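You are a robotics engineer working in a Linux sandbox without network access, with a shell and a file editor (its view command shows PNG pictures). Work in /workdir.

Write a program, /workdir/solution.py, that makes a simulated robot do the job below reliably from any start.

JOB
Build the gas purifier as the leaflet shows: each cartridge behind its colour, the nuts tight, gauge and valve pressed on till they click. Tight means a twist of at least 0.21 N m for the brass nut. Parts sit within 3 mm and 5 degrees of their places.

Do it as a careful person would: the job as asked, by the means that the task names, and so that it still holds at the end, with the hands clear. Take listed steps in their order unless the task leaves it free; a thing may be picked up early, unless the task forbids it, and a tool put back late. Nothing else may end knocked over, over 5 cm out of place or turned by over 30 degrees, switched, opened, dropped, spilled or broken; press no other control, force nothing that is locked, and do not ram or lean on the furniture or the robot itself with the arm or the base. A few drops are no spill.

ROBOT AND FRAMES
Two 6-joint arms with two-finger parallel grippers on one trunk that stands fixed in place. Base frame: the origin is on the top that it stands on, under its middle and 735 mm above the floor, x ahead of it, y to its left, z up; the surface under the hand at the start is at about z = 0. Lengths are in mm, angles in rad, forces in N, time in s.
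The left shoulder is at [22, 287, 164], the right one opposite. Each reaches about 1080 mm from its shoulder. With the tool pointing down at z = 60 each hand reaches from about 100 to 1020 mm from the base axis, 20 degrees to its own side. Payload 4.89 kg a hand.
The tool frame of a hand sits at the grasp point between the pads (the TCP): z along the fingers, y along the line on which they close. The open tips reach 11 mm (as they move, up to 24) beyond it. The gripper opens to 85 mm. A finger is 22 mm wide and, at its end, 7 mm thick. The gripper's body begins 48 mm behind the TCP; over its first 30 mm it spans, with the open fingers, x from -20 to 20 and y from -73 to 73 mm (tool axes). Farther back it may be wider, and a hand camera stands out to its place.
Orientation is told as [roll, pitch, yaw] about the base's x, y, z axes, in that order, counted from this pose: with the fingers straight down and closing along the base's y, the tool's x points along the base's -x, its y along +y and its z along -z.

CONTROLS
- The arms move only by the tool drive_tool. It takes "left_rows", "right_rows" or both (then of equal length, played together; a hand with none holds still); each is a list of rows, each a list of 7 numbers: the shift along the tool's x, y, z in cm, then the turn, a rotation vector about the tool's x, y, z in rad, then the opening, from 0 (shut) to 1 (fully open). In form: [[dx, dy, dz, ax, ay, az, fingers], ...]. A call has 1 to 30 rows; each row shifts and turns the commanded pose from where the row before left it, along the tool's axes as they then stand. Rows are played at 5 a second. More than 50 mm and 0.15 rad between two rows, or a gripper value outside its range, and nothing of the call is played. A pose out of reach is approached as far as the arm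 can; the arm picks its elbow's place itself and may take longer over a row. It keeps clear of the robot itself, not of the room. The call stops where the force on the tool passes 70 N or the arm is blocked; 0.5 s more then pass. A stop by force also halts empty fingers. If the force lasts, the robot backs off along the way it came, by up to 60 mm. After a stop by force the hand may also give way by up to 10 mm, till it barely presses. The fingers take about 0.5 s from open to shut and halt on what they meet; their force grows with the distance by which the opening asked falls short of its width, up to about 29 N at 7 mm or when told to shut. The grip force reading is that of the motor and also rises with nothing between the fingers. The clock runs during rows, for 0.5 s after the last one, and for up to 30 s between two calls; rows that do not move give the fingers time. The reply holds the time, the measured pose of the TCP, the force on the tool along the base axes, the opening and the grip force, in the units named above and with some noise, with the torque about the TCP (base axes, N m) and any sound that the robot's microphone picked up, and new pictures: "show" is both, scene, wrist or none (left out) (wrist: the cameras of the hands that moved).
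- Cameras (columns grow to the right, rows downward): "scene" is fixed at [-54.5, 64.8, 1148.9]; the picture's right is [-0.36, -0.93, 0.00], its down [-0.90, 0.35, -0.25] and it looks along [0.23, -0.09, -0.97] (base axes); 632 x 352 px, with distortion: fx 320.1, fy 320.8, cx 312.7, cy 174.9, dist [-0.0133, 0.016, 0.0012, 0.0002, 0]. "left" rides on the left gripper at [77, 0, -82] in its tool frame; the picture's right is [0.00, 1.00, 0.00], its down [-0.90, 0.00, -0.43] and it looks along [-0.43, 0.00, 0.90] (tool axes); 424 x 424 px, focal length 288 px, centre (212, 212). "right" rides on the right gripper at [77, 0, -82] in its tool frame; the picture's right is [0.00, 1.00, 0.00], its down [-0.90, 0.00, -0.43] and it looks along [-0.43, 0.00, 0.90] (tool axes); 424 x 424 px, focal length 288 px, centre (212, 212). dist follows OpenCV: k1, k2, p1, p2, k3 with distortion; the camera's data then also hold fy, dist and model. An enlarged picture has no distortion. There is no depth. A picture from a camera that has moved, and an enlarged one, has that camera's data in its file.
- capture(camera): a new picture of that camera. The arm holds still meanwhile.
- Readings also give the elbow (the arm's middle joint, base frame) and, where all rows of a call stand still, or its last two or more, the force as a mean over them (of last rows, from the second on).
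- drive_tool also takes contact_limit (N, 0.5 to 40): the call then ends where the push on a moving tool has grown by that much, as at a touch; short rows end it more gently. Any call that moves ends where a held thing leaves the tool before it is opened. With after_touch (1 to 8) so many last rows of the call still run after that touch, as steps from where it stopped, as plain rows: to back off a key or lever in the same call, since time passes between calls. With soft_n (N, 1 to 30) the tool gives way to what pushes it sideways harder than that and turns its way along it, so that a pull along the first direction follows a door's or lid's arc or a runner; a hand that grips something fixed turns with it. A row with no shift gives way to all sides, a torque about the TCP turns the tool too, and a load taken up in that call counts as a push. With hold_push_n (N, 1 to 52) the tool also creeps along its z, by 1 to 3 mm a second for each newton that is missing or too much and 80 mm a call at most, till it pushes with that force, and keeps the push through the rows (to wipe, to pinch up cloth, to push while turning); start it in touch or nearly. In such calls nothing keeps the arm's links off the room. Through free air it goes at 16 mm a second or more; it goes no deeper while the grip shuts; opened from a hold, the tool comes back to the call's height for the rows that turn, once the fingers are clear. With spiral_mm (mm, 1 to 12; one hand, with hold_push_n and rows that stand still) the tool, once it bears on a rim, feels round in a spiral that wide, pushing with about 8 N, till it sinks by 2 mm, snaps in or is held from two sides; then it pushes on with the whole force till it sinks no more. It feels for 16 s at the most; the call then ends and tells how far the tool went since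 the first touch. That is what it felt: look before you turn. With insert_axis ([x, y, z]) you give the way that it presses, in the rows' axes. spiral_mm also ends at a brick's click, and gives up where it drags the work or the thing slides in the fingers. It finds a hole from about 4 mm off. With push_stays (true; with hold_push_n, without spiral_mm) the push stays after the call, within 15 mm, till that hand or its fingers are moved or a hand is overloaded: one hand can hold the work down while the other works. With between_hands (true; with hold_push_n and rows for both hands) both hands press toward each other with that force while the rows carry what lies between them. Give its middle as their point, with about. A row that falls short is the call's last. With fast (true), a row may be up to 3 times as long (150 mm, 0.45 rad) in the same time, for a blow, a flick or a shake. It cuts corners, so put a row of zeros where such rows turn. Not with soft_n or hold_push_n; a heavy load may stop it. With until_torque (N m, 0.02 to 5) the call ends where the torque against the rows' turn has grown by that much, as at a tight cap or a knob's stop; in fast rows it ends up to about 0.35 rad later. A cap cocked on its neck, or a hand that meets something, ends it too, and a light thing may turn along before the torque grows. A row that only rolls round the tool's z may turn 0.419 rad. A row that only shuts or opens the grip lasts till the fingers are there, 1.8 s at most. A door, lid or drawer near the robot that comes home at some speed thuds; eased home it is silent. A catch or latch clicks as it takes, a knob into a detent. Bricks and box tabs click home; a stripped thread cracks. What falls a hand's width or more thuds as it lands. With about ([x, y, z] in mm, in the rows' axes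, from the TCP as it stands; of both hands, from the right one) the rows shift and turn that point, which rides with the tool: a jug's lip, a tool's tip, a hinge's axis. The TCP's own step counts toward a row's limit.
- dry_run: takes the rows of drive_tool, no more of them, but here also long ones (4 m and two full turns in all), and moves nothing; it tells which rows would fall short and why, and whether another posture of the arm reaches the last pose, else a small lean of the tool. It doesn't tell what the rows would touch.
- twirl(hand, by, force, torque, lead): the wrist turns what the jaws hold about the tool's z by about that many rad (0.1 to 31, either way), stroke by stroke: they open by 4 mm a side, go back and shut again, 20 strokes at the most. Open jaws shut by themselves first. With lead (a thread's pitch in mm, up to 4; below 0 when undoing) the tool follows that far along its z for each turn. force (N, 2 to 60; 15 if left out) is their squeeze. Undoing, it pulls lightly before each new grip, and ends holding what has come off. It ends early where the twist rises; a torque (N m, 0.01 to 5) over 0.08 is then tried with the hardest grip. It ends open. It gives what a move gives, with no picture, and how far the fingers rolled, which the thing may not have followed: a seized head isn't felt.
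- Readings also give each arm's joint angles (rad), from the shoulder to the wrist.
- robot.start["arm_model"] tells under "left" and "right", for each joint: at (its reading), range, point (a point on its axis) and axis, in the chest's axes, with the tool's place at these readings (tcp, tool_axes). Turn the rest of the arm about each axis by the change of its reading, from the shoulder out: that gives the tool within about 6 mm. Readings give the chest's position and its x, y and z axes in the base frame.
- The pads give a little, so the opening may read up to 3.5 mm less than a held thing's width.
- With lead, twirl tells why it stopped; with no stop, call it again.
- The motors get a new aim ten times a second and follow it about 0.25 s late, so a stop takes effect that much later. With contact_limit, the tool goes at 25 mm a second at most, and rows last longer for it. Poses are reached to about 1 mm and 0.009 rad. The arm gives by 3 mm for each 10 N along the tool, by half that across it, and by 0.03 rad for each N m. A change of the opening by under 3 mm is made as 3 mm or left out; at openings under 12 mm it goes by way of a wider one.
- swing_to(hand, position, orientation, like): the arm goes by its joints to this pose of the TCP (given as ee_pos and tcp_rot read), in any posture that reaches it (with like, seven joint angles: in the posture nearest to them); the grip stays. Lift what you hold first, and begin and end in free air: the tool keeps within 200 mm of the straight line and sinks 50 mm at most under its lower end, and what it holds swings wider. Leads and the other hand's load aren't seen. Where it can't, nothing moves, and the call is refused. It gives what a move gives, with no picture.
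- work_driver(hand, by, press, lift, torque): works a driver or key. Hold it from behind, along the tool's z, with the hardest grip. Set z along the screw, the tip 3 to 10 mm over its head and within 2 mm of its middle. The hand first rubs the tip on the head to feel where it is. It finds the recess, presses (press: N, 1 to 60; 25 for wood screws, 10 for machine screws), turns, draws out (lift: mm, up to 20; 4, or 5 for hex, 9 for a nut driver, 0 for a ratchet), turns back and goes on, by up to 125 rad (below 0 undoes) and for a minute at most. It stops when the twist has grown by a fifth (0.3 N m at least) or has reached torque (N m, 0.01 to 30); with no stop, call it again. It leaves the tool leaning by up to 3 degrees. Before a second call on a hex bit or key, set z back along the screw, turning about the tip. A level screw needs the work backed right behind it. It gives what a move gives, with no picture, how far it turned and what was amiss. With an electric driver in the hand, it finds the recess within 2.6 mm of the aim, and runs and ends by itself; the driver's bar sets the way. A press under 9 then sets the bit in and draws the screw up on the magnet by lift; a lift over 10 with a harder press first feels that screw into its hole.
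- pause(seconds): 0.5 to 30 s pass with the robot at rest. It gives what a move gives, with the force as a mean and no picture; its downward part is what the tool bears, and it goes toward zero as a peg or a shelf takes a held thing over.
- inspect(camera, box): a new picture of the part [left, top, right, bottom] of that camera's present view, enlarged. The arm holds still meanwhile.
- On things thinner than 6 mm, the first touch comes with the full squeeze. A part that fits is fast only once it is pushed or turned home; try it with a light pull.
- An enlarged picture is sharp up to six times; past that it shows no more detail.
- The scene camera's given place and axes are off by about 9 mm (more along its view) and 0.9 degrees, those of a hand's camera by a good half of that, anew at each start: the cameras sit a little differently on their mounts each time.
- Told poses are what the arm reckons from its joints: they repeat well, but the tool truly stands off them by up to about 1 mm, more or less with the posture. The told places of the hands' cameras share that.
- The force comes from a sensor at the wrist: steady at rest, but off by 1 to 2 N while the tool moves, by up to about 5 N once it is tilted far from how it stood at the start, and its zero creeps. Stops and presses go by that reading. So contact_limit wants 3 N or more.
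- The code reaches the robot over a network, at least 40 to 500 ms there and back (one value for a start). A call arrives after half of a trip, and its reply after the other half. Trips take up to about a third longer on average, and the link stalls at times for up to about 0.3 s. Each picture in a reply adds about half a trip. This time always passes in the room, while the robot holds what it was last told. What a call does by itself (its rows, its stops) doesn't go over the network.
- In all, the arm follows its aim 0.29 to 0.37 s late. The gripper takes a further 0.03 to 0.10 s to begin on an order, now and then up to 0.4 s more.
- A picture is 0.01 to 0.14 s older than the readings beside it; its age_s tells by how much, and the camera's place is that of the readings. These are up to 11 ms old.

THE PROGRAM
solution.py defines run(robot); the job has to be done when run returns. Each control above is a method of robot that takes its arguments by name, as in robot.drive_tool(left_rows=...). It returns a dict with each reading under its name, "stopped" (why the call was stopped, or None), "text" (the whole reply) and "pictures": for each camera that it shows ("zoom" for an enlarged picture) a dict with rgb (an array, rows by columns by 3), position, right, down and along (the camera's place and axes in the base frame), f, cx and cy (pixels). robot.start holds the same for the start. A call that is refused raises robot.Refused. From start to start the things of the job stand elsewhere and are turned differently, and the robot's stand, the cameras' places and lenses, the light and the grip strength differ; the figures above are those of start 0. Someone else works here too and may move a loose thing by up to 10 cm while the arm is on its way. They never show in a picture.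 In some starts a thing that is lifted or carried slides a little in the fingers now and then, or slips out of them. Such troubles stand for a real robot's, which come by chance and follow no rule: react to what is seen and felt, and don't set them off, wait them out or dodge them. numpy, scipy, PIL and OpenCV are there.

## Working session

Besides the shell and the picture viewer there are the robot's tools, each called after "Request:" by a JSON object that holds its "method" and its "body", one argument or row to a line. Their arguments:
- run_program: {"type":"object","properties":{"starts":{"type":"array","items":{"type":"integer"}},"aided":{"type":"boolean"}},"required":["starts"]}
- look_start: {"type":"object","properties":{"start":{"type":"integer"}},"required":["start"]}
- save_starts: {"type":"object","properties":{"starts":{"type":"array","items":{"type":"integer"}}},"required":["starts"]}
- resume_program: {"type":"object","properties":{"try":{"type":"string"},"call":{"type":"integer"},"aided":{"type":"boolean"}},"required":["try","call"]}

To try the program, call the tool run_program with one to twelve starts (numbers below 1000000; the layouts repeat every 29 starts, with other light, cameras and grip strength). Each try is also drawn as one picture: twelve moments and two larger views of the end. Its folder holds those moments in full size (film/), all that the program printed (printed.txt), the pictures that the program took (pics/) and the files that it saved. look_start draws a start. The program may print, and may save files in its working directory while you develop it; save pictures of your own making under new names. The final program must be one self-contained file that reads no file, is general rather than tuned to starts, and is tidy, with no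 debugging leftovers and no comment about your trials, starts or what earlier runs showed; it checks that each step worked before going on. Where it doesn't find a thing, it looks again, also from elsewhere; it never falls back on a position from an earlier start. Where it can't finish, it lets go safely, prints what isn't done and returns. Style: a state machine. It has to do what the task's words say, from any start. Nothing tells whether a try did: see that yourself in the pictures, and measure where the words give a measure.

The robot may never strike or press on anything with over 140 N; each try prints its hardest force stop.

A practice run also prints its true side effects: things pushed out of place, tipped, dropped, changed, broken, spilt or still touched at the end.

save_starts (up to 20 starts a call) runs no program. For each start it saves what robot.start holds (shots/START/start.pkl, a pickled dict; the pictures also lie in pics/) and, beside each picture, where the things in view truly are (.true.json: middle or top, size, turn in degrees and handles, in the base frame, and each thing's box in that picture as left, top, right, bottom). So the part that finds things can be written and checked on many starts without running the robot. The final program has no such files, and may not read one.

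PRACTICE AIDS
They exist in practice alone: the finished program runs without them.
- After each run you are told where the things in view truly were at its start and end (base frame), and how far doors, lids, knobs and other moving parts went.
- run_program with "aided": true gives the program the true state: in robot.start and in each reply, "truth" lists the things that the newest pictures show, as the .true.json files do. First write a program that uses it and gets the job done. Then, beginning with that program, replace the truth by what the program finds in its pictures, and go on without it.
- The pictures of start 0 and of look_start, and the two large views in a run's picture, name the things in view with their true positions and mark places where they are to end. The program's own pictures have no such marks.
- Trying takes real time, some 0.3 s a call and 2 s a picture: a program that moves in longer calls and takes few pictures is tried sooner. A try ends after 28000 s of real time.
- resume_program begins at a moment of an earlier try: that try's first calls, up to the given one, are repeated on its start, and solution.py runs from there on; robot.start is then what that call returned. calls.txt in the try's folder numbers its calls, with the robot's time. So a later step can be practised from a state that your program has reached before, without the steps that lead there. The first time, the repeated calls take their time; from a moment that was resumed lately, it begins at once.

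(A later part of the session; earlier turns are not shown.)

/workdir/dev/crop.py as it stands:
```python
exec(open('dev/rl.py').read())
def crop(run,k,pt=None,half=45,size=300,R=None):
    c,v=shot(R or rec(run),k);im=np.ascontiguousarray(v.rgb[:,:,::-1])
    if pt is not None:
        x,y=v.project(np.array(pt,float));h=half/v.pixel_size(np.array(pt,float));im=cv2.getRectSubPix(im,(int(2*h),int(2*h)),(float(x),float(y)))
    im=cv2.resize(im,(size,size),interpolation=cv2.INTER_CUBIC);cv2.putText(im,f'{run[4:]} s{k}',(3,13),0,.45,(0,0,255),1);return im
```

```bash
cd /workdir && cat src/d3_parts.py; cat dev/t_blk.py
```

```text
# ---------------------------------------------------------------- the parts

@dataclass(frozen=True)
class Drum:
    """A cylinder on a part's axis, from `low` to `high` over the part's foot."""
    low: float
    high: float
    radius: float
    colour: str
    bevel: float = 1.0
    face: str = ""


@dataclass(frozen=True)
class Kind:
    """A part's shape from its foot up, with its widest drum last.

    `seat` is the height of its foot when fitted; `pitches` are the slopes of its axis at which it can lie."""
    name: str
    drums: tuple
    bore: float
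    seat: float
    pitches: tuple = (0.0,)

    @property
    def height(self):
        return self.drums[-1].high

    @property
    def radius(self):
        return self.drums[-1].radius

    @property
    def ends_alike(self):
        return len(self.drums) == 1

    @property
    def band(self):
        """The stretch of its length by which it is gripped."""
        return np.linspace(max(self.drums[-1].low, self.height - 30), self.height, 15)

    @property
    def marker(self):
        """The drum by whose colour it is found when it is not upright: the widest that is not bare steel."""
        return next(drum for drum in self.drums[::-1] if drum.colour != "steel")


CARTRIDGES = {colour: Kind(f"{name} cartridge", (Drum(0, 84, 15, colour),), 4.9, 38.0)
              for name, colour in zip(("drying", "oxygen", "carbon"), LABEL_COLOURS)}
SLEEVE = Kind("sleeve", (Drum(0, 100, 23.5, "clear", 0.2),), 20.0, 30.0)
LID = Kind("lid", (Drum(0, 7, 19.5, "black", 2.5), Drum(7, 21, 25, "black")), 5.0, 123.0)
NUT = Kind("brass nut", (Drum(0, 5, 9, "brass"), Drum(5, 17, 14, "brass")), 5.0, 144.0, (0.0, 0.75))
GAUGE = Kind("gauge", (Drum(0, 17.5, 11.5, "brass"), Drum(17.5, 36, 20, "steel", 1.0, "dial")), 0.0, 35.0,
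             (0.0, 0.41))
VALVE = Kind("relief valve", (Drum(0, 17, 11.5, "brass"), Drum(17, 24, 9, "brass"), Drum(24, 40, 14, "red")),
             0.0, 35.0, (0.1,))
FASTENERS = (NUT, GAUGE, VALVE)
TALL_PARTS = [*CARTRIDGES.values(), *[SLEEVE] * 3]
ALL_PARTS = [*TALL_PARTS, *[LID, NUT] * 3, GAUGE, VALVE]


@dataclass(eq=False)
class Part:
    """One part, with its axis running from its foot to its top."""
    kind: Kind
    foot: np.ndarray
    axis: np.ndarray

    @staticmethod
    def resting(kind, place, axis, level=0.0):
        """The part as it rests on the table, or at that level, with its middle over `place`."""
        flat = np.sqrt(max(1 - axis[2] ** 2, 0.0))
        lowest = min(end * axis[2] - drum.radius * flat for drum in kind.drums for end in (drum.low, drum.high))
        return Part(kind, at_height(place - axis * kind.height / 2, level - lowest), np.array(axis, float))

    def settled(self):
        """The part on the table, in the way of resting that is nearest to how it stands."""
        pitch = min((*self.kind.pitches, np.pi / 2, -np.pi / 2), key=lambda slope: abs(slope - self.pitch))
        return Part.resting(self.kind, self.middle, np.cos(pitch) * heading(self.yaw) + np.sin(pitch) * UP)

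    def reversed(self):
        return Part(self.kind, self.at(self.kind.height), -self.axis)

    def at(self, height):
        return self.foot + height * self.axis

    @property
    def mark(self):
        return self.at((self.kind.marker.low + self.kind.marker.high) / 2)

    def out_of(self, place, axes):
        """The part, given in the frame with this place and these axes, in the base frame."""
        return Part(self.kind, place + axes @ self.foot, axes @ self.axis)

    def into(self, place, axes):
        return Part(self.kind, (self.foot - place) @ axes, self.axis @ axes)

    @property
    def middle(self):
        return self.at(self.kind.height / 2)

    @property
    def yaw(self):
        return np.arctan2(self.axis[1], self.axis[0])

    @property
    def pitch(self):
        return np.arctan2(self.axis[2], np.hypot(*self.axis[:2]))

    @property
    def upright(self):
        return self.axis[2] > 0.99

    @property
    def lying(self):
        return abs(self.axis[2]) <= 0.99

    def distance(self, p):
        along = (p - self.middle) @ self.axis
        side = np.sqrt(np.maximum(dot(p - self.middle, p - self.middle) - along ** 2, 0)) - self.kind.radius
        return corner_distance(side, np.abs(along) - self.kind.height / 2)

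    def corners(self):
        angles = np.arange(16) * np.pi / 8
        ring = self.kind.radius * np.column_stack([np.cos(angles), np.sin(angles)]) @ across(self.axis)
        return np.vstack([self.foot + ring, self.at(self.kind.height) + ring])

    def balls(self):
        radius, height = self.kind.radius, self.kind.height
        inset = min(radius / 2, height / 2)
        return balls_along(self.at(inset), self.at(height - inset), np.hypot(radius, inset), 2 + int(height / 25))

    def colours_along(self, eye, rays):
        """The colour that each ray from the eye meets on the part, or '' if it misses."""
        start, speed = (eye - self.foot) @ self.axis, rays @ self.axis
        offset, drift = eye - self.at(start), rays - speed[:, None] * self.axis
        speed = np.where(np.abs(speed) < 1e-9, 1e-9, speed)
        rate = np.maximum(dot(drift, drift), 1e-12)
        closest = -(drift @ offset) / rate
        colours, nearest = np.full(len(rays), "", "U8"), np.full(len(rays), np.inf)
        for drum in self.kind.drums:
            half = np.sqrt(np.maximum(closest ** 2 - (offset @ offset - drum.radius ** 2) / rate, 0))
            first, last = np.sort([(drum.low - start) / speed, (drum.high - start) / speed], 0)
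            entry = np.maximum(first, closest - half)
            hit = (entry < np.minimum(last, closest + half)) & (entry < nearest)
            on_top = (first > closest - half) & (speed < 0)
            colours[hit] = np.where(on_top, drum.face or drum.colour, drum.colour)[hit]
            nearest[hit] = entry[hit]
        return colours


COLOUR_STEPS = {"brass": YELLOWER, "blue": -YELLOWER, "orange": np.array([1.0, -0.2, -0.8]),
                "red": np.array([1.0, -0.5, -0.5]), "black": -LIGHTER, "clear": np.array([-1.5, 0.6, 0.6]),
                "steel": ANY_STEP}


def rim_edges(drum, end, way, eye, inside):
    """The outline of one bevelled end of a drum, and where on it the wall faces the eye."""
    ring = ring_edges(end * UP, UP, drum.radius, inside, int(16 + 2.5 * drum.radius))
    normals = np.cross(ring.tangents, eye - ring.points)
    on_face = np.abs(normals[:, 2:]) > np.abs(dot(normals, ring.outward))[:, None]
    ring.points = ring.points - drum.bevel * np.where(on_face, ring.outward, way * UP)
    ring.outward = unit(ring.outward + way * UP)
    return ring, dot(ring.points * [1, 1, 0], unit(eye - ring.points)) / drum.radius


def part_edges(kind, eye):
    """The edges of a part that show from the eye, in the part's own frame."""
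    pieces = []
    for drum in kind.drums:
        inside = COLOUR_STEPS[drum.colour]
        own = [flank_edges((drum.low + drum.bevel) * UP, UP, drum.high - drum.low - 2 * drum.bevel, drum.radius,
                           eye, inside, 2.0)]
        for end, way in ((drum.low, -1), (drum.high, 1)):
            ring, faces_eye = rim_edges(drum, end, way, eye, inside)
            face_shows = (eye[2] - end) * way > 0
            own.append(ring.where(faces_eye < 0 if face_shows else faces_eye > 0))
            if face_shows and kind is NUT and end in (0, kind.height):
                own.append(ring_edges(end * UP, UP, drum.radius - drum.bevel, ANY_STEP, int(6 * drum.radius)))
        own = Edges.join(own)
        for other in kind.drums:
            if other is not drum:
                own = own.where(~hidden_by(own, eye, (other.low - 1.5) * UP, UP, other.high - other.low + 3,
                                           other.radius + 0.5))
        pieces.append(own)
    end = kind.height if eye[2] > kind.height else 0.0
    if kind is SLEEVE:
        rim = ring_edges(end * UP, UP, kind.radius, ANY_STEP, 60)
        pieces += [rim.where(facing(rim, eye) > 0), ring_edges(end * UP, UP, kind.bore, ANY_STEP, 60)]
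    elif kind.bore and abs(unit(eye - end * UP)[2]) > 0.4:
        pieces.append(ring_edges(end * UP, UP, kind.bore, ANY_STEP if kind is NUT else -LIGHTER, 20))
    return Edges.join(pieces)
exec(open('dev/crop.py').read())
ims=[]
for run,pt,kind in(('037_start212',(306,49,39),SLEEVE),('037_start214',(275,-14,80),SLEEVE),('037_start216',(244,-78,45),CARTRIDGES['black'])):
    R=rec(run);ks=[k for k,p in enumerate(R['shots']) if p['tag']=='search' and any('centre' in t and np.linalg.norm(np.array(t['centre'])-pt)<3 for t in p['truth'] or [])]
    V=[shot(R,k) for k in ks[:8]];c=V[0][0];V=[v for _,v in V if v.sample(v.open,v.project(np.array([[pt]],float)))[0,0]>.5][:3];t=time.time()
    G=sight_perched(V,kind,c.manifold,c.boards+c.fitted+c.loose);print(run,len(V),[(g.middle.round(),g.axis.round(2)) for g in G],round(time.time()-t));t=time.time()
    for g in G:
        p=identify_perched(V,g,c.fixed()+c.loose);print('  ',p and ((p.middle-pt).round(1),p.axis.round(2)),round(time.time()-t))
        if p: ims+=[show(v,p,.9) for v in V]
mont(ims,'v/a.png',3)
```

```bash
cd /workdir && cat src/h_job.py
```

```text
# ---------------------------------------------------------------- the job

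FIRST_LOOKS = ((-0.1, 0.0), (-0.6, 0.0), (-0.6, 0.5))
OVERVIEWS = {"right": ((0.0, -0.55), (0.0, -0.1), (0.6, -0.1), (0.6, -0.6), (1.15, -0.6), (1.15, -0.2), (-0.6, -0.6)),
             "left": ((0.5, -0.6), (0.5, -0.1), (0.0, -0.1), (0.0, -0.55), (-0.7, -0.6))}
CALIBRATION_VIEWS = 8
CLOSE_RANGE, CALIBRATION_RANGE, SEARCH_RANGE, FAR_RANGE = (190.0, 300.0), (250.0, 370.0), (260.0, 420.0), (400.0, 900.0)
MOST_SEARCHES, MOST_PLANS, MOST_TROUBLES = 28, 60, 25
FEEL_BEYOND, LIGHT_PULL, PRESS_FORCES = 14.0, 4.0, (24.0, 32.0, 40.0)
THREAD_PITCH, THREAD_START, TIGHT_TORQUE = 1.25, 151.5, 0.3
STARTING_PUSH, STARTING_TURN = 6.0, 2.0
SEAT_TOLERANCE, MOST_SWING = 2.5, 0.06


class State(Enum):
    SURVEY = auto()
    CALIBRATE = auto()
    CHOOSE = auto()
    SEARCH = auto()
    SCAN = auto()
    EXAMINE = auto()
    APPROACH = auto()
    GRASP = auto()
    CARRY = auto()
    SET_DOWN = auto()
    ALIGN = auto()
    LOWER = auto()
    THREAD = auto()
    TIGHTEN = auto()
    PRESS = auto()
    RELEASE = auto()
    VERIFY = auto()
    RECOVER = auto()
    WITHDRAW = auto()
    DONE = auto()


class Job:
    """The state machine: each state is a method of its name that gives the next state."""

    def __init__(self, robot):
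        self.cell = Cell(robot)
        self.steps = None
        self.plan, self.thorough, self.plans_made, self.troubles = None, False, 0, 0
        self.shunned, self.views = [], []
        self.searched, self.guesses, self.dismissed = [], [], []
        self.searches_left = MOST_SEARCHES
        self.grip, self.fastened = None, False

    def run(self):
        state = State.SURVEY
        while state is not State.DONE:
            try:
                state = getattr(self, state.name.lower())()
            except Trouble as trouble:
                print(f"{state.name.lower()}: {trouble}")
                self.troubles += 1
                if self.plan and state is not State.CARRY:
                    self.shun(self.plan.pick if state in (State.APPROACH, State.GRASP) else self.plan.place)
                state = State.RECOVER if self.troubles < MOST_TROUBLES + 5 else State.WITHDRAW

    # -- getting to know the cell

    def survey(self):
        """Looks over the table from high up. The arms turn only after a first look for tall things."""
        cell, self.views = self.cell, []
        for arm in cell.arms.values():
            inward = next((angle for angle in arm.joints[0] - np.arange(0, 1, 0.05)
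                           if arm.clearance(high_pose(angle))[0] > 0), arm.joints[0])
            for lean, sway in FIRST_LOOKS:
                if arm.route(high_pose(inward, lean, sway)) is not None:
                    arm.travel(high_pose(inward, lean, sway))
                    self.views.append(cell.look(arm))
            cell.park(arm)
        self.take_stock(TALL_PARTS)
        for hand, poses in OVERVIEWS.items():
            for pose in poses + cell.random.normal(0, 0.15 * min(self.troubles, 1), np.shape(poses)):
                if cell.reach(cell.arms[hand], high_pose(*pose)):
                    self.views.append(cell.look(cell.arms[hand]))
            self.take_stock(TALL_PARTS if hand == "right" else ALL_PARTS)
        if cell.manifold is None:
            raise Trouble("the manifold is not to be seen")
        cell.floor = 0.0
        cell.widen_work_area([part.middle for part in cell.loose] + list(cell.manifold.envelope().corners()))
        cell.map_bare_table(self.views)
        return State.CHOOSE

    def take_stock(self, kinds):
        """Finds the manifold, the leaflets and these kinds of part in the views so far."""
        cell = self.cell
        values, share = max(map(spot_manifold, self.views), key=lambda spotted: spotted[1], default=(None, 0.0))
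        if share > 0.5:
            cell.manifold = Manifold(values)
            for view in self.views:
                cell.manifold.add_view(view)
            cell.manifold.calibrate(cell.arms)
            for view in self.views:
                view.refresh()
        points = raised_points(self.views)
        if cell.manifold is not None:
            points = points[cell.manifold.envelope().distance(points) > 20]
        cell.boards = find_boards(points)
        cell.loose = sight_parts(self.views, kinds, [], cell.fixed())

    def calibrate(self):
        """Measures the manifold and both cameras from close views, and reads the colour labels."""
        cell, manifold = self.cell, self.cell.manifold
        middle, front = manifold.point([-20, 0, 55]), -heading(manifold.yaw)
        for arm in cell.arms.values():
            views = []
            for _ in range(CALIBRATION_VIEWS):
                if cell.go_to_see(arm, middle, CALIBRATION_RANGE, views):
                    views.append(cell.look(arm, manifold.envelope().corners()))
                    manifold.add_view(views[-1])
        manifold.calibrate(cell.arms)
        for hand in ("right", "right", "left", "left", "right"):
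            arm, views = cell.arms[hand], [view for view, _ in manifold.views]
            if manifold.read_labels() is None and cell.go_to_see(arm, middle, SEARCH_RANGE, views, front):
                manifold.add_view(cell.look(arm, manifold.envelope().corners()))
        colours = manifold.read_labels()
        manifold.views.clear()
        if colours is None:
            self.troubles += MOST_TROUBLES // 3
            raise Trouble("the colour labels cannot be read")
        self.steps = [[Seat(CARTRIDGES[colour], rod) for colour, rod in zip(colours, RODS)],
                      *([Seat(kind, rod) for rod in RODS] for kind in (SLEEVE, LID, NUT)),
                      [Seat(VALVE, RELIEF_PORT), Seat(GAUGE, GAUGE_PORT)]]
        return State.CHOOSE

    def search(self):
        """Looks for the missing parts from one more place."""
        cell, target = self.cell, self.search_target()
        self.searched.append(target)
        self.searches_left -= 1
        view = self.look_at(target, SEARCH_RANGE, self.views)
        dismissed, grid = self.passed_over(), WIDE_GRID if len(self.searched) > 4 else WORK_GRID
        self.guesses = cell.sight_missing([view], dismissed, grid, GOOD_LIKENESS) if view else []
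        if self.views and not self.guesses and len(self.searched) > 1:
            self.guesses = cell.sight_missing(self.views, dismissed, grid, FAINT_LIKENESS)
        return State.EXAMINE if self.guesses else State.CHOOSE

    def scan(self):
        """Looks from three sides whether a missing part is on the block or leans against it."""
        cell, views, middle = self.cell, [], self.cell.manifold.point([-25, 0, BLOCK_TOP])
        self.searched.append(middle)
        for _ in range(3):
            self.look_at(middle, SEARCH_RANGE, views)
        self.views += views
        others = cell.boards + cell.fitted + cell.loose + self.passed_over()
        self.guesses = [guess for kind in dict.fromkeys(cell.missing() if views else ())
                        for guess in sight_perched(views, kind, cell.manifold, others)]
        return State.EXAMINE if self.guesses else State.CHOOSE

    def passed_over(self):
        """The likenesses that lately proved to be no part."""
        return [guess for guess, search in self.dismissed if search > len(self.searched) - 8]

    def examine(self):
        """Looks closely, from two or three sides, whether a likeness is the missing part and how it rests."""
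        cell, guess, views, part = self.cell, self.guesses.pop(0), [], None
        extent = Post(guess.middle, np.hypot(guess.kind.radius, guess.kind.height / 2), guess.corners()[:, 2].max())
        others, on_table = cell.fixed() + cell.loose, np.allclose(guess.foot, guess.settled().foot)
        self.dismissed.append((guess, len(self.searched)))
        with cell.supposing(None, guess):
            while not part and len(views) < 3 and self.look_at(guess.middle, CLOSE_RANGE, views, extent.corners()):
                part = identify(views, guess, others) if on_table and len(views) > 1 else None
        if not part and len(views) > 1 and cell.manifold.envelope().distance(guess.middle) < extent.radius + 25:
            part = identify_perched(views, guess, others)
        if part:
            self.dismissed.pop()
            cell.add_found(part)
            self.guesses = [guess for guess in self.guesses if guess.kind in cell.missing()]
        return State.EXAMINE if self.guesses else State.CHOOSE

    def search_target(self):
        """Where a lost part was last seen, or else the nearest place that has been seen least."""
        cell = self.cell
        if cell.lost and len(self.searched) < 2:
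            return at_height(cell.lost[-1].middle, 25.0)
        spots = WIDE_GRID[25::8, ::8] + 25 * UP
        seen = np.zeros(spots.shape[:2])
        for view in self.views:
            sharpness = np.minimum(400 / np.linalg.norm(spots - view.place, axis=-1), 1.0) ** 2
            seen += sharpness * view.sample(view.without(cell.fixed() + cell.loose), view.project(spots))
        centre = cell.lost[-1].middle if cell.lost else cell.manifold.point([0, 0, 0])
        cost = seen + np.linalg.norm(spots - centre, axis=-1) / 200
        for target in self.searched:
            cost += 3 * (np.linalg.norm(spots - target, axis=-1) < 90)
        bases = [Post(arm.kinematics.foot, 80.0, 100.0) for arm in cell.arms.values()]
        cost[np.min([thing.distance(spots) for thing in cell.fixed() + cell.loose + MAST + bases], 0) < 12] = np.inf
        return spots[np.unravel_index(cost.argmin(), cost.shape)]

    def look_at(self, target, distances, views, points=None):
        """Adds to the views one of the target from a new side, and gives it; None if neither hand gets a sight."""
        for span, hand in product((distances, FAR_RANGE), ("right", "left")):
            arm = self.cell.arms[hand]
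            if self.cell.go_to_see(arm, target, span, views):
                views.append(self.cell.look(arm, points))
                return views[-1]
        return None

    # -- deciding

    def choose(self):
        """Finds what is missing first; then plans the next move of the leaflet's first open step."""
        cell, self.plan = self.cell, None
        if self.troubles >= MOST_TROUBLES or self.plans_made >= MOST_PLANS:
            return State.WITHDRAW
        if cell.missing() and self.searches_left > 0:
            return State.SCAN if len(self.searched) % 10 == 2 else State.SEARCH
        if self.steps is None:
            return State.CALIBRATE
        if not cell.missing():
            self.searched, self.dismissed, self.views, self.searches_left = [], [], [], MOST_SEARCHES
        seats = next(filter(None, ([seat for seat in step if not seat.done] for step in self.steps)), [])
        self.plan, self.thorough = Planner(cell, self.shunned).next_plan(seats), False
        if self.plan is None or self.plan.room < FAIR_ROOM:
            plan = Planner(cell, self.shunned, thorough=True).next_plan(seats)
            if plan and (self.plan is None or plan.room > self.plan.room):
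                self.plan, self.thorough = plan, True
        self.plans_made += 1
        return State.APPROACH if self.plan else State.WITHDRAW

    # -- taking a part

    def approach(self):
        """Goes over the part, and looks from two heights whether it and its neighbours are still there."""
        cell, plan, arm = self.cell, self.plan, self.plan.arm
        taken = max(either_end(plan.part), key=lambda part: part.axis @ plan.pick.axes @ plan.hold.axis)
        plan.part.foot, plan.part.axis = taken.foot, taken.axis
        cell.park(cell.arms[OTHER[arm.name]], plan.parking)
        arm.set_opening(plan.pick.opening)
        arm.travel(plan.pick.far_joints(arm))
        known, view = len(cell.loose), cell.look(arm)
        cell.recheck(view)
        if len(cell.loose) == known and self.follow_part(view, 16):
            arm.go(plan.pick.backed(plan.pick.clear), plan.pick.axes)
            if self.follow_part(cell.look(arm, plan.part.corners()), 6):
                return State.GRASP
            arm.go(plan.pick.backed(plan.pick.far))
        if len(cell.loose) < known:
            self.views, self.searches_left = [], self.searches_left + 2
        return State.CHOOSE

    def follow_part(self, view, within):
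        """Moves the grasp to where the view shows the part; False if a new plan is needed."""
        cell, plan, part = self.cell, self.plan, self.plan.part
        found = measure_resting(view, part, cell.fixed() + cell.loose, within)
        if found is None:
            self.shun(plan.pick)
            cell.lose(part)
            if sum(flat_distance(position, plan.pick.position) < 25 for _, position, _ in self.shunned) > 4:
                cell.look_alikes.append(part)
            return False
        before, part.foot, part.axis = part.axis, found.foot, found.axis
        axes = turn_between(before * [1, 1, 0], part.axis * [1, 1, 0]) @ plan.pick.axes
        same_rest = before @ part.axis > 0.3 and abs(before[2] - part.axis[2]) < 0.05
        pick = Planner(cell, [], self.thorough).pick_anew(plan, axes) if same_rest else None
        if pick is None or pick.room < min(plan.pick.room - 2, FAIR_ROOM):
            return False
        plan.pick = pick
        return True

    def shun(self, stance):
        self.shunned.append((self.plan.arm.name, stance.position, stance.axes))

    def grasp(self):
        """Takes the part and lifts it."""
        plan = self.plan
        self.take(plan.part, plan.pick, plan.pick.position)
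        self.cell.loose.remove(plan.part)
        plan.arm.go(plan.pick.backed(plan.pick.far))
        return State.CARRY

    def take(self, part, stance, position):
        """Comes down round the part, shuts the fingers, and notes how it shows between them."""
        arm, self.fastened = self.plan.arm, False
        arm.settle(position + stance.clear * stance.way, stance.axes)
        if arm.feel(-stance.way, stance.clear, 0.0, 3.0) and np.linalg.norm(arm.position - position) > 2:
            raise Trouble(f"the hand met something on its way to the {part.kind.name}")
        arm.settle(position, stance.axes)
        hold = part.into(arm.position, arm.axes)
        arm.set_opening(0)
        if not arm.grips(part.kind):
            raise Trouble(f"the fingers did not shut on the {part.kind.name}")
        arm.held = Part(hold.kind, hold.foot * [1, 0, 1], unit(hold.axis * [1, 0, 1]))
        self.grip = Grip(self.cell.look(arm, arm.carried().corners()), arm.held)

    def check_grip(self):
        """Looks whether the part has moved between the pads; False if that cannot be told."""
        arm = self.plan.arm
        seen = self.grip.measure(self.cell.look(arm, self.grip.held.out_of(arm.position, arm.axes).corners()))
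        arm.held = seen or arm.held
        return seen is not None

    def carry(self):
        """Takes the part over its place. One that has shifted too much to be fitted is taken back."""
        plan, arm = self.plan, self.plan.arm
        arm.travel(plan.place.far_joints(arm))
        seen = self.check_grip()
        if not seen:
            self.shun(plan.place)
        if plan.seat and not (seen and np.linalg.norm(arm.held.axis - plan.hold.axis) < MOST_SWING):
            raise Trouble(f"the {plan.part.kind.name} has shifted in the fingers")
        return State.ALIGN if plan.seat else State.SET_DOWN

    # -- putting a part in its place

    def set_down(self):
        """Lowers the part until the table bears it, and lets go."""
        arm, place, outcome = self.plan.arm, self.plan.place, self.plan.outcome
        axes = turn_between(place.axes @ arm.held.axis, outcome.axis) @ place.axes
        arm.go(outcome.foot - axes @ arm.held.foot + 30 * place.way, axes)
        if not arm.feel(-place.way, 30.0, FEEL_BEYOND):
            raise Trouble(f"the {outcome.kind.name} did not come to rest on the table")
        self.cell.loose.append(Part.resting(outcome.kind, arm.carried().middle, outcome.axis).settled())
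        self.let_go(place)
        return State.CHOOSE

    def let_go(self, stance):
        arm = self.plan.arm
        arm.held = None
        arm.set_opening(stance.opening)
        self.draw_back(stance)

    def draw_back(self, stance):
        arm = self.plan.arm
        arm.go(arm.position + max((stance.backed(stance.far) - arm.position) @ stance.way, 0.0) * stance.way)

    def seat_point(self, height):
        return self.cell.manifold.point([*self.plan.seat.spot, height], self.plan.arm.name)

    def align(self):
        """Holds the part upright just over its rod or port."""
        plan, arm = self.plan, self.plan.arm
        axes = turn_between(plan.place.axes @ arm.held.axis, UP) @ plan.place.axes
        entry = self.seat_point(self.cell.manifold.pins[plan.seat.spot].top + 4)
        arm.settle(entry - axes @ arm.held.foot, axes, arm.held.foot)
        return State.LOWER

    def lower(self):
        """Lowers the part until it bears; where that is on an edge, feels round for the way in."""
        arm, kind = self.plan.arm, self.plan.seat.kind
        deepest, highest = {NUT: (NUT.seat, THREAD_START + 1.8), GAUGE: (GAUGE.seat, PORT_TOP - 5),
                            VALVE: (VALVE.seat, PORT_TOP - 5)}.get(kind, (kind.seat, kind.seat + SEAT_TOLERANCE))
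        for spiral in (3.0, 5.0, None):
            if not arm.feel(-UP, arm.carried().foot[2] - deepest, FEEL_BEYOND):
                break
            self.check_grip()
            if min(arm.carried().foot[2], self.grip.held.out_of(arm.position, arm.axes).foot[2]) < highest:
                return {NUT: State.THREAD, GAUGE: State.PRESS, VALVE: State.PRESS}.get(kind, State.RELEASE)
            if spiral:
                arm.push(9.0, spiral_mm=spiral, insert_axis=(-UP @ arm.axes).tolist())
                arm.go(arm.position + 2 * UP)
                highest = max(highest, kind.seat + 2 * SEAT_TOLERANCE)
        raise Trouble(f"the {kind.name} does not go down on its place")

    def thread(self):
        """Starts the nut under a light push, and keeps hold of it until a light pull shows that it has caught."""
        arm = self.plan.arm
        for _ in range(2):
            arm.push(STARTING_PUSH)
            ahead = arm.free_roll(STARTING_TURN)
            back = arm.free_roll(ahead - STARTING_TURN)
            for angle in filter(None, (back, ahead - back)):
                arm.roll(angle, hold_push_n=STARTING_PUSH)
            if self.holds_fast():
                return State.TIGHTEN
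        raise Trouble("the nut does not catch the thread")

    def tighten(self):
        """Screws the nut down, setting the hand back on the rod's line between calls."""
        arm, hold = self.plan.arm, self.plan.hold
        height, arm.held = THREAD_START - 0.4, None
        for turns in (0.5, 2.5, 2.5, 1.5, 1.5, 1.5, 1.5):
            reply = self.cell.call("twirl", hand=arm.name, by=2 * np.pi * turns, lead=THREAD_PITCH,
                                   torque=TIGHT_TORQUE)
            arm.asked_opening = arm.opening
            self.fastened = "torque asked" in (reply["stopped"] or "")
            if self.fastened:
                return State.RELEASE
            if "nothing" in (reply["stopped"] or ""):
                break
            height = max(height - abs(reply["fingers rolled"]) / (2 * np.pi) * THREAD_PITCH, NUT.seat + 1)
            arm.settle(self.seat_point(height + hold.foot[2]), turn_between(arm.axes[:, 2], -UP) @ arm.axes)
        raise Trouble("the nut does not come tight")

    def press(self):
        """Presses the gauge or valve on until it clicks, and tries it with a light pull."""
        arm = self.plan.arm
        for force in PRESS_FORCES:
            clicked = "snap" in arm.push(force)["text"]
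            home = arm.carried().foot[2] < arm.held.kind.seat + SEAT_TOLERANCE
            self.fastened = (clicked or home) and self.holds_fast()
            if self.fastened:
                return State.RELEASE
        raise Trouble(f"the {arm.held.kind.name} does not click on")

    def holds_fast(self):
        """Whether the part in the hand stands a light pull."""
        arm = self.plan.arm
        for _ in range(14):
            arm.go(arm.position + 1.0 * UP)
            if arm.reading("force")[2] < -LIGHT_PULL:
                arm.go(arm.position - 1.5 * UP)
                return True
        return False

    def release(self):
        self.let_go(self.plan.place)
        return State.VERIFY

    def verify(self):
        """Checks in pictures that the part sits on its place. One that sits high or loose is taken again."""
        cell, plan, arm, kind = self.cell, self.plan, self.plan.arm, self.plan.seat.kind
        part, seen, self.views = Part(kind, self.seat_point(kind.seat), UP), None, []
        with cell.supposing(None, Part(kind, part.at(8.0), UP)):
            for again in range(3):
                if again and not cell.go_to_see(arm, part.at(kind.height), CLOSE_RANGE, self.views):
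                    break
                self.views.append(cell.look(arm, part.corners()))
                seen = measure_seated(self.views[-1], part, cell.loose[:-1] + cell.boards) or seen
                if seen and abs(seen.foot[2] - part.foot[2]) < SEAT_TOLERANCE:
                    break
            if seen:
                arm.travel(plan.place.far_joints(arm))
        if seen is None:
            cell.lose(Part.resting(kind, part.foot, UP))
            return State.CHOOSE
        rise = seen.foot[2] - part.foot[2]
        if rise < SEAT_TOLERANCE + 1.5 if self.fastened else rise < SEAT_TOLERANCE and kind not in FASTENERS:
            plan.seat.done = True
            cell.fitted.append(part)
            self.searches_left += 2
            return State.CHOOSE
        self.troubles += 1
        if self.troubles >= MOST_TROUBLES:
            return State.WITHDRAW
        self.take(seen, plan.place, plan.place.position + rise * UP)
        return State.LOWER

    # -- setbacks and the end

    def recover(self):
        """Backs the hand away. A part still in it goes back on the table; any other is sought anew."""
        cell, plan = self.cell, self.plan
        if plan is None:
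            return State.CHOOSE if cell.surroundings else State.SURVEY
        arm, kind = plan.arm, plan.part.kind
        gaps = [flat_distance(stance.position, arm.position) for stance in (plan.pick, plan.place)]
        stance = (plan.pick, plan.place)[int(np.argmin(gaps))] if min(gaps) < 60 else None
        taken = plan.part not in cell.loose and kind in cell.missing()
        on_seat = taken and plan.seat and gaps[1] < 25
        if arm.held and arm.grips(kind):
            if stance:
                self.draw_back(stance)
            self.plan = Planner(cell, self.shunned).put_back(plan)
            return State.CARRY if self.plan else State.WITHDRAW
        if on_seat:
            return State.RELEASE
        if taken:
            cell.lose(Part.resting(kind, arm.position, UP))
            self.views, self.searches_left = [], self.searches_left + 2
        arm.held = None
        arm.set_opening(plan.pick.opening)
        if stance:
            self.draw_back(stance)
        return State.CHOOSE

    def withdraw(self):
        """Leaves the hands empty and high over the work, and tells what is not done."""
        for arm in self.cell.arms.values():
            try:
                if arm.held:
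                    arm.feel(-UP, arm.carried().corners()[:, 2].min(), FEEL_BEYOND)
                    arm.held = None
                    arm.set_opening(arm.opening + AMPLE_SLACK)
                self.cell.park(arm)
            except Trouble as trouble:
                print(trouble)
        left = ["all of it"] if self.steps is None else [seat.kind.name for step in self.steps for seat in step
                                                         if not seat.done]
        print(f"Not done: {', '.join(left)}." if left else "The purifier is built.")
        return State.DONE


def run(robot):
    Job(robot).run()
```

```bash
cd /workdir && cat src/g_plan.py
```

```text
# ---------------------------------------------------------------- planning the handling

PAD_HALF_WIDTH, PAD_LENGTH, OVER_TABLE = 11.0, 37.0, 2.5
AMPLE_ROOM, FAIR_ROOM, SCANT_ROOM = 10.0, 6.0, 0.5
HOVER_MORE, OVER_PIN = 55.0, 25.0
AMPLE_SLACK, SCANT_SLACK = 22.0, 9.0
ALL_YAWS = np.arange(24) * np.pi / 12
FITTING_LEANS = (0.0, -0.25, 0.25, -0.5, 0.5)
LYING_LEANS, LYING_ROLLS, OFF_MIDDLE = (0.0, -0.4, 0.4, -0.8), (0.25, -0.25, 0.5, -0.5), 7.0
STEEP_LEANS, MORE_LEANS = (-0.75, -1.0), (-0.9, -1.1, -1.2, -0.65, 0.65, 0.8)


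@dataclass(eq=False)
class Seat:
    """A place on the manifold for one part: on the rod or port at `spot`."""
    kind: Kind
    spot: tuple
    done: bool = False


@dataclass
class Stance:
    """A pose of the tool at a part's place, the fingers' opening there, and the straight way out of it."""
    position: np.ndarray
    axes: np.ndarray
    opening: float
    way: np.ndarray
    clear: float
    far: float
    room: float = 0.0

    def backed(self, distance):
        return self.position + distance * self.way

    def far_joints(self, arm):
        return arm.kinematics.inverse(self.backed(self.far), self.axes)


@dataclass
class Plan:
    """How one arm takes a part to its seat or, with no seat, to a better place on the table."""
    arm: Arm
    parking: np.ndarray
    part: Part
    hold: Part
    pick: Stance
    place: Stance
    seat: Seat = None

    @property
    def room(self):
        return min(self.pick.room, self.place.room)

    @property
    def outcome(self):
        return self.hold.out_of(self.place.position, self.place.axes)


@dataclass
class Way:
    """A way to move a part: the part from the end it is taken by, the tool's turns to take it, and its last lean.

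    With `aside`, the part is held that far off the middle of the pads."""
    taken: Part
    turns: list
    last_lean: float
    aside: float = 0.0


def finger_tips(width):
    """The outer corners of the finger tips, as far down and out as they get round a thing of this width."""
    return np.array([[x, y, tip_reach(width)] for x in (-PAD_HALF_WIDTH, PAD_HALF_WIDTH)
                     for y in (-width / 2 - 11, width / 2 + 11)])


def hold_for(part, axes, last_lean, aside=0.0):
    """The part in the tool frame, as much on the pads as the table allows with these axes and at the last lean."""
    kind, tips = part.kind, finger_tips(2 * part.kind.radius)
    hold = Part(kind, -kind.band.mean() * (part.axis @ axes), part.axis @ axes)
    sideways = [aside] if aside else np.arange(-14, 14.5)
    shifts = np.array([[x, 0.0, z] for x in sideways for z in np.arange(-5, 40, 0.5)])
    band = hold.foot + kind.band[:, None] * hold.axis + shifts[:, None]
    depth = np.minimum(PAD_HALF_WIDTH - np.abs(band[..., 0]),
                       PAD_LENGTH / 2 - np.abs(band[..., 2] - tips[0, 2] + PAD_LENGTH / 2))
    on_pads = step_up(depth, 0.0, 1.5).mean(1)
    for up in (axes[2], tool_axes(0.0, last_lean)[2]):
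        on_pads *= (tips @ up).min() - (hold.corners() @ up).min() - shifts @ up >= OVER_TABLE
    best = np.argmax(on_pads - 0.006 * np.abs(shifts[:, 0]) + 0.001 * shifts[:, 2])
    hold.foot = hold.foot + shifts[best]
    return hold if on_pads[best] > 0.45 else None


def either_end(part):
    return [part, part.reversed()] if part.lying and part.kind.ends_alike else [part]


def best_of(plans, enough=AMPLE_ROOM):
    """The first plan with enough room, or else the roomiest, or None."""
    best = None
    for plan in plans:
        if best is None or plan.room > best.room:
            best = plan
        if best.room >= enough:
            break
    return best


class Planner:
    """Finds grasps and ways for the cell as it stands now.

    A thorough one tries more turns of the tool, and opens the fingers less, and holds parts askew."""

    def __init__(self, cell, shunned, thorough=False):
        self.cell, self.shunned, self.thorough = cell, shunned, thorough
        self.yaws = np.arange(72) * np.pi / 36 if thorough else ALL_YAWS
        self.leans = FITTING_LEANS + STEEP_LEANS + (MORE_LEANS if thorough else ())
        self.known_parkings, self.known_fits, self.known_outcomes = {}, {}, {}

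    def crews(self):
        """Each arm with each parked posture of the other."""
        for hand in ("right", "left"):
            if hand not in self.known_parkings:
                self.known_parkings[hand] = list(self.cell.parkings(self.cell.arms[OTHER[hand]]))
            for parking in self.known_parkings[hand]:
                yield self.cell.arms[hand], parking

    def stances(self, arm, parking, hold, poses, ignore, lift=None):
        """The stances that put the held part's foot as in `poses` (foot, tool axes), the best first."""
        options, corners, tips = [], hold.corners(), finger_tips(30.0)
        opening = 2 * hold.kind.radius + (SCANT_SLACK if self.thorough else AMPLE_SLACK)
        for foot, axes in poses:
            for way in [UP] + ([-axes[:, 2]] if lift is None and axes[2, 2] > -0.99 else []):
                clear = (corners @ (way @ axes)).max() - (tips @ (way @ axes)).min() + 12
                far = max(lift or 0.0, clear + HOVER_MORE)
                options.append(Stance(foot - axes @ hold.foot, axes, opening, way, clear, far))
        places = np.array([option.backed(np.linspace(0, option.far, 5)[:, None]) for option in options])
        turns = np.array([[option.axes] * 5 for option in options])
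        joints = arm.kinematics.inverse(places, turns)
        joints[np.ptp(joints[..., 5], axis=1) > 2] = np.nan
        joints[np.isnan(joints).any((1, 2))] = np.nan
        rooms = arm.clearance(joints.reshape(-1, 6), hand_balls(opening), ignore, parking, None)
        rooms = rooms.reshape(len(options), -1).min(1)
        if lift is None and rooms.max() >= SCANT_ROOM:
            rooms = np.minimum(rooms, self.load_room(hold, places, turns, ignore))
        for option, room in zip(options, rooms):
            failures = sum(hand == arm.name and np.linalg.norm(option.position - position) < 30
                           and np.abs(option.axes - axes).max() < 0.3 for hand, position, axes in self.shunned)
            option.room = min(room, SCANT_ROOM + 0.75 - 0.5 * failures) if failures else room
        rooms = np.array([option.room for option in options])
        merit = np.minimum(rooms, 25) - np.nan_to_num(np.abs(joints[:, 0, 5] - arm.joints[5]) + np.abs(joints[:, 0, 5]))
        return [options[k] for k in np.argsort(-merit) if rooms[k] >= SCANT_ROOM]

    def load_room(self, hold, places, turns, ignore):
        """Room round the held part on its way up; it need not have more than where it rests."""
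        load = hold.balls()
        centres = places[:, :, None] + np.einsum("...ij,nj->...ni", turns, load[:, :3])
        balls = np.concatenate([centres, np.broadcast_to(load[:, 3:], centres.shape[:-1] + (1,))], -1)
        gaps = least_gap(MAST + self.cell.obstacles(ignore), [balls.reshape(-1, len(load), 4)]).reshape(len(places), -1)
        return np.where(gaps < gaps[:, :1] - 2, gaps, np.inf).min(1)

    def stack_at(self, seat):
        """The seat's rod or port, its collar and the parts that are on it."""
        pin, collar = self.cell.manifold.pins[seat.spot], self.cell.manifold.collars[seat.spot]
        return [pin, collar] + [part for part in self.cell.fitted if flat_distance(part.foot, pin.place) < 10]

    def fit_stances(self, arm, parking, hold, lean, seat):
        key = (arm.name, parking[0], lean, seat)
        if key not in self.known_fits:
            foot = self.cell.manifold.point([*seat.spot, seat.kind.seat], arm.name)
            stack = self.stack_at(seat)
            self.known_fits[key] = self.stances(arm, parking, hold, [(foot, tool_axes(yaw, lean)) for yaw in self.yaws],
                                                stack, stack[0].top - seat.kind.seat + OVER_PIN)
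        return self.known_fits[key]

    @staticmethod
    def gets_to(arm, parking, pick):
        """Whether the arm has a free way to the part."""
        return arm.route(pick.far_joints(arm), riding=riding_balls(pick.opening), other_joints=parking) is not None

    @staticmethod
    def gets_on(plan):
        """Whether the arm has a free way on with the part."""
        arm, riding = plan.arm, riding_balls(2 * plan.part.kind.radius, plan.hold)
        return arm.route(plan.place.far_joints(arm), plan.pick.far_joints(arm), riding=riding, ignore=[plan.part],
                         other_joints=plan.parking) is not None

    def fits(self, part, seat):
        """Plans that take the part straight to its seat. What is screwed or pressed is held upright."""
        if not part.upright:
            return
        for lean in (0.0,) if part.kind in FASTENERS else FITTING_LEANS:
            hold = hold_for(part, tool_axes(0.0, lean), lean)
            for arm, parking in self.crews() if hold else ():
                places = self.fit_stances(arm, parking, hold, lean, seat)
                poses = [(part.foot, tool_axes(yaw, lean)) for yaw in self.yaws]
                picks = self.stances(arm, parking, hold, poses, [part]) if places else []
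                plans = (Plan(arm, parking, part, hold, pick, place, seat) for pick, place in zip(picks[:3], places * 3)
                         if self.gets_to(arm, parking, pick))
                yield from islice(filter(self.gets_on, plans), 1)

    def free_spots(self, part):
        """Places on the bare table that are well clear of everything, the handiest first."""
        spots = WORK_GRID[::5, ::5] + 15 * UP
        inside = ConvexHull(np.array(self.cell.work_places)[:, :2]).equations
        bases = [Post(arm.kinematics.foot, 190.0, 100.0) for arm in self.cell.arms.values()]
        gaps = np.min([thing.distance(spots) for thing in self.cell.obstacles([part]) + MAST + bases], 0)
        gaps = np.minimum(gaps, self.cell.bare_table[::5, ::5] + 25) - part.kind.radius
        free = (gaps > 45) & ((spots[..., :2] @ inside[:, :2].T + inside[:, 2]).max(-1) < 30)
        away = np.linalg.norm(spots - at_height(part.middle, 15), axis=-1)
        free &= (away > 50) | (not part.upright)
        cost = away - 4 * np.minimum(gaps, 90)
        chosen = []
        for spot in spots[free][np.argsort(cost[free])]:
            if all(flat_distance(spot, other) > 55 for other in chosen):
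                chosen.append(spot)
        return chosen

    def handy_spots(self, part, seat):
        """The free spots at which an arm that reaches the seat can take the part upright, and its room at the seat."""
        spots, handy, seat_room = self.free_spots(part)[:40], set(), 0.0
        hold = hold_for(Part.resting(part.kind, np.zeros(3), UP), tool_axes(0.0), 0.0)
        poses = [(at_height(spot, 0), tool_axes(yaw)) for spot in spots for yaw in ALL_YAWS[1::6]]
        for hand in HANDS if spots else ():
            for arm, parking in self.crews():
                places = self.fit_stances(arm, parking, hold, 0.0, seat) if arm.name == hand else []
                if places and self.gets_to(arm, parking, places[0]):
                    picks = [s for s in self.stances(arm, parking, hold, poses, [part]) if s.room >= 1.5 * AMPLE_ROOM]
                    handy |= {k for k, spot in enumerate(spots) for s in picks if flat_distance(s.position, spot) < 20}
                    seat_room = max(seat_room, places[0].room)
                    break
        return [spots[k] for k in sorted(handy)], seat_room

    def rightings(self, part):
        """The ways to turn the part toward upright."""
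        swings, ways = [], []
        for taken in either_end(part):
            yaw, rise = taken.yaw, np.pi / 2 - taken.pitch
            swings += ([(taken, [yaw], rise), (taken, [yaw + np.pi], -rise)] if part.lying
                       else [(taken, self.yaws, np.pi / 2), (taken, self.yaws, -np.pi / 2)])
        for lean, (taken, yaws, swing) in product((0.55, 0.4, 0.7), swings):
            first, last = (lean - swing, lean) if swing > 0 else (lean, lean + swing)
            ways.append(Way(taken, [tool_axes(yaw, first) for yaw in yaws], last))
        return ways

    def shifts(self, part):
        """The ways to move the part as it rests; one that leans on something is set down as it can rest alone."""
        asides = (0.0, OFF_MIDDLE, -OFF_MIDDLE) if self.thorough else (0.0,)
        if not part.lying:
            return [Way(part, [tool_axes(yaw, lean) for yaw in self.yaws], lean, aside)
                    for aside in asides for lean in self.leans]
        styles = [(0.0, aside) for aside in asides] + [(roll, 0.0) for roll in LYING_ROLLS if self.thorough]
        ends = [(taken, yaw, sign * (taken.settled().pitch - taken.pitch)) for taken in either_end(part)
                for yaw, sign in ((taken.yaw, 1), (taken.yaw + np.pi, -1))]
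        return [Way(taken, [turn(roll * part.axis) @ tool_axes(yaw, lean)], lean + swing, aside)
                for roll, aside in styles for lean in LYING_LEANS for taken, yaw, swing in ends]

    def moves(self, part, ways, spots, helps):
        """Plans that take the part in one of these ways and set it down on one of the spots so that it `helps`."""
        for way in ways if spots else ():
            hold = hold_for(way.taken, way.turns[0], way.last_lean, way.aside)
            for arm, parking in self.crews() if hold else ():
                poses = [(way.taken.foot, axes) for axes in way.turns]
                picks = [pick for pick in self.stances(arm, parking, hold, poses, [part])[:3]
                         if self.gets_to(arm, parking, pick)]
                plans = (Plan(arm, parking, part, hold, picks[0], place)
                         for place in self.rests(arm, parking, part, hold, way.last_lean, spots)) if picks else ()
                yield from islice((plan for plan in islice(plans, 24) if helps(plan) and self.gets_on(plan)), 1)

    def rests(self, arm, parking, part, hold, lean, spots):
        """Stances that set the held part down on the spots: a few for each, ample room first."""
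        scant = []
        for spot in spots:
            poses = [(Part.resting(part.kind, spot, axes @ hold.axis).foot, axes)
                     for axes in (tool_axes(yaw, lean) for yaw in ALL_YAWS[::2])]
            places = [place for place in self.stances(arm, parking, hold, poses, [part]) if place.way is UP]
            for place in places[:6 if hold.out_of(*poses[0]).lying else 1]:
                if place.room >= AMPLE_ROOM:
                    yield place
                else:
                    scant.append(place)
        yield from scant

    def pick_anew(self, plan, axes):
        """The plan's grasp at its part's present place, with the tool's axes as given, or None."""
        picks = self.stances(plan.arm, plan.parking, plan.hold, [(plan.part.foot, axes)], [plan.part])
        return next((pick for pick in picks if pick.way @ plan.pick.way > 0.99), None)

    def put_back(self, plan):
        """A plan that sets the part in the hand down as it rested before, on its old place or a free one, or None."""
        arm, part, pick = plan.arm, plan.part, plan.pick
        hold, lean = part.into(pick.position, pick.axes), -np.arcsin(pick.axes[2, 0])
        for place in islice(self.rests(arm, plan.parking, part, hold, lean, [part.middle] + self.free_spots(part)), 30):
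            if arm.route(place.far_joints(arm)) is not None:
                return Plan(arm, plan.parking, part, hold, pick, place)
        return None

    def afterwards(self, move, question):
        """The answer of a planner for the cell as the move would leave it."""
        key = (move.part, question, *np.round([*move.outcome.foot, *10 * move.outcome.axis]))
        if key not in self.known_outcomes:
            moved = move.outcome.settled()
            with self.cell.supposing(move.part, moved):
                self.known_outcomes[key] = question(Planner(self.cell, self.shunned), moved)
        return self.known_outcomes[key]

    def relay(self, part, seat):
        """A move after which the part is easy to fit, or nearer to upright, or easier to set upright; or None."""
        def fits_next(planner, moved):
            return not moved.upright or planner.fit_room(moved, seat) >= min(AMPLE_ROOM, seat_room - 1)

        def rights_next(planner, moved):
            return any(move.room >= better for move in planner.moves(moved, planner.rightings(moved), spots[:6], bool))

        spots, seat_room = self.handy_spots(part, seat)
        ways = self.shifts(part) if part.upright else self.rightings(part)
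        direct = best_of(self.moves(part, ways, spots, lambda move: self.afterwards(move, fits_next)))
        if part.upright or (direct and direct.room >= FAIR_ROOM):
            return direct
        better = direct.room + 4 if direct else 0.0
        shift = best_of(self.moves(part, self.shifts(part), spots, lambda move: self.afterwards(move, rights_next)))
        return shift if shift and shift.room >= better else direct

    def clearings(self, pairs):
        """Moves that take away another part that bars the way to one of these parts or seats."""
        def unbarred(planner, _=None):
            return any(planner.fit_room(part, seat) > 0 or (not part.upright and planner.relay(part, seat))
                       for part, seat in pairs if part in self.cell.loose)

        places = [part.middle for part, _ in pairs] + [self.stack_at(seat)[0].place for _, seat in pairs]
        places += [arm.kinematics.foot for arm in self.cell.arms.values()]
        gaps = {other: min(flat_distance(other.middle, place) for place in places) for other in self.cell.loose}
        for other in sorted(gaps, key=gaps.get):
            with self.cell.supposing(other):
                bars = gaps[other] < 260 and unbarred(Planner(self.cell, self.shunned))
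            if bars:
                yield from self.moves(other, self.shifts(other), self.free_spots(other),
                                      lambda move: self.afterwards(move, unbarred))

    def fit_room(self, part, seat):
        plan = best_of(self.fits(part, seat))
        return plan.room if plan else 0.0

    def next_plan(self, seats):
        """The best next move toward filling one of these seats, or None."""
        pairs = [(part, seat) for seat in seats for part in self.cell.loose if part.kind is seat.kind]
        first_pairs = list({part: seat for part, seat in reversed(pairs)}.items())
        plan = best_of(plan for pair in first_pairs for plan in self.fits(*pair))
        if plan is None or plan.pick.room < AMPLE_ROOM:
            move = best_of(filter(None, (self.relay(*pair) for pair in first_pairs)))
            if move and (plan is None or move.room > plan.room + 4):
                return move
        return plan or best_of(self.clearings(first_pairs))
```

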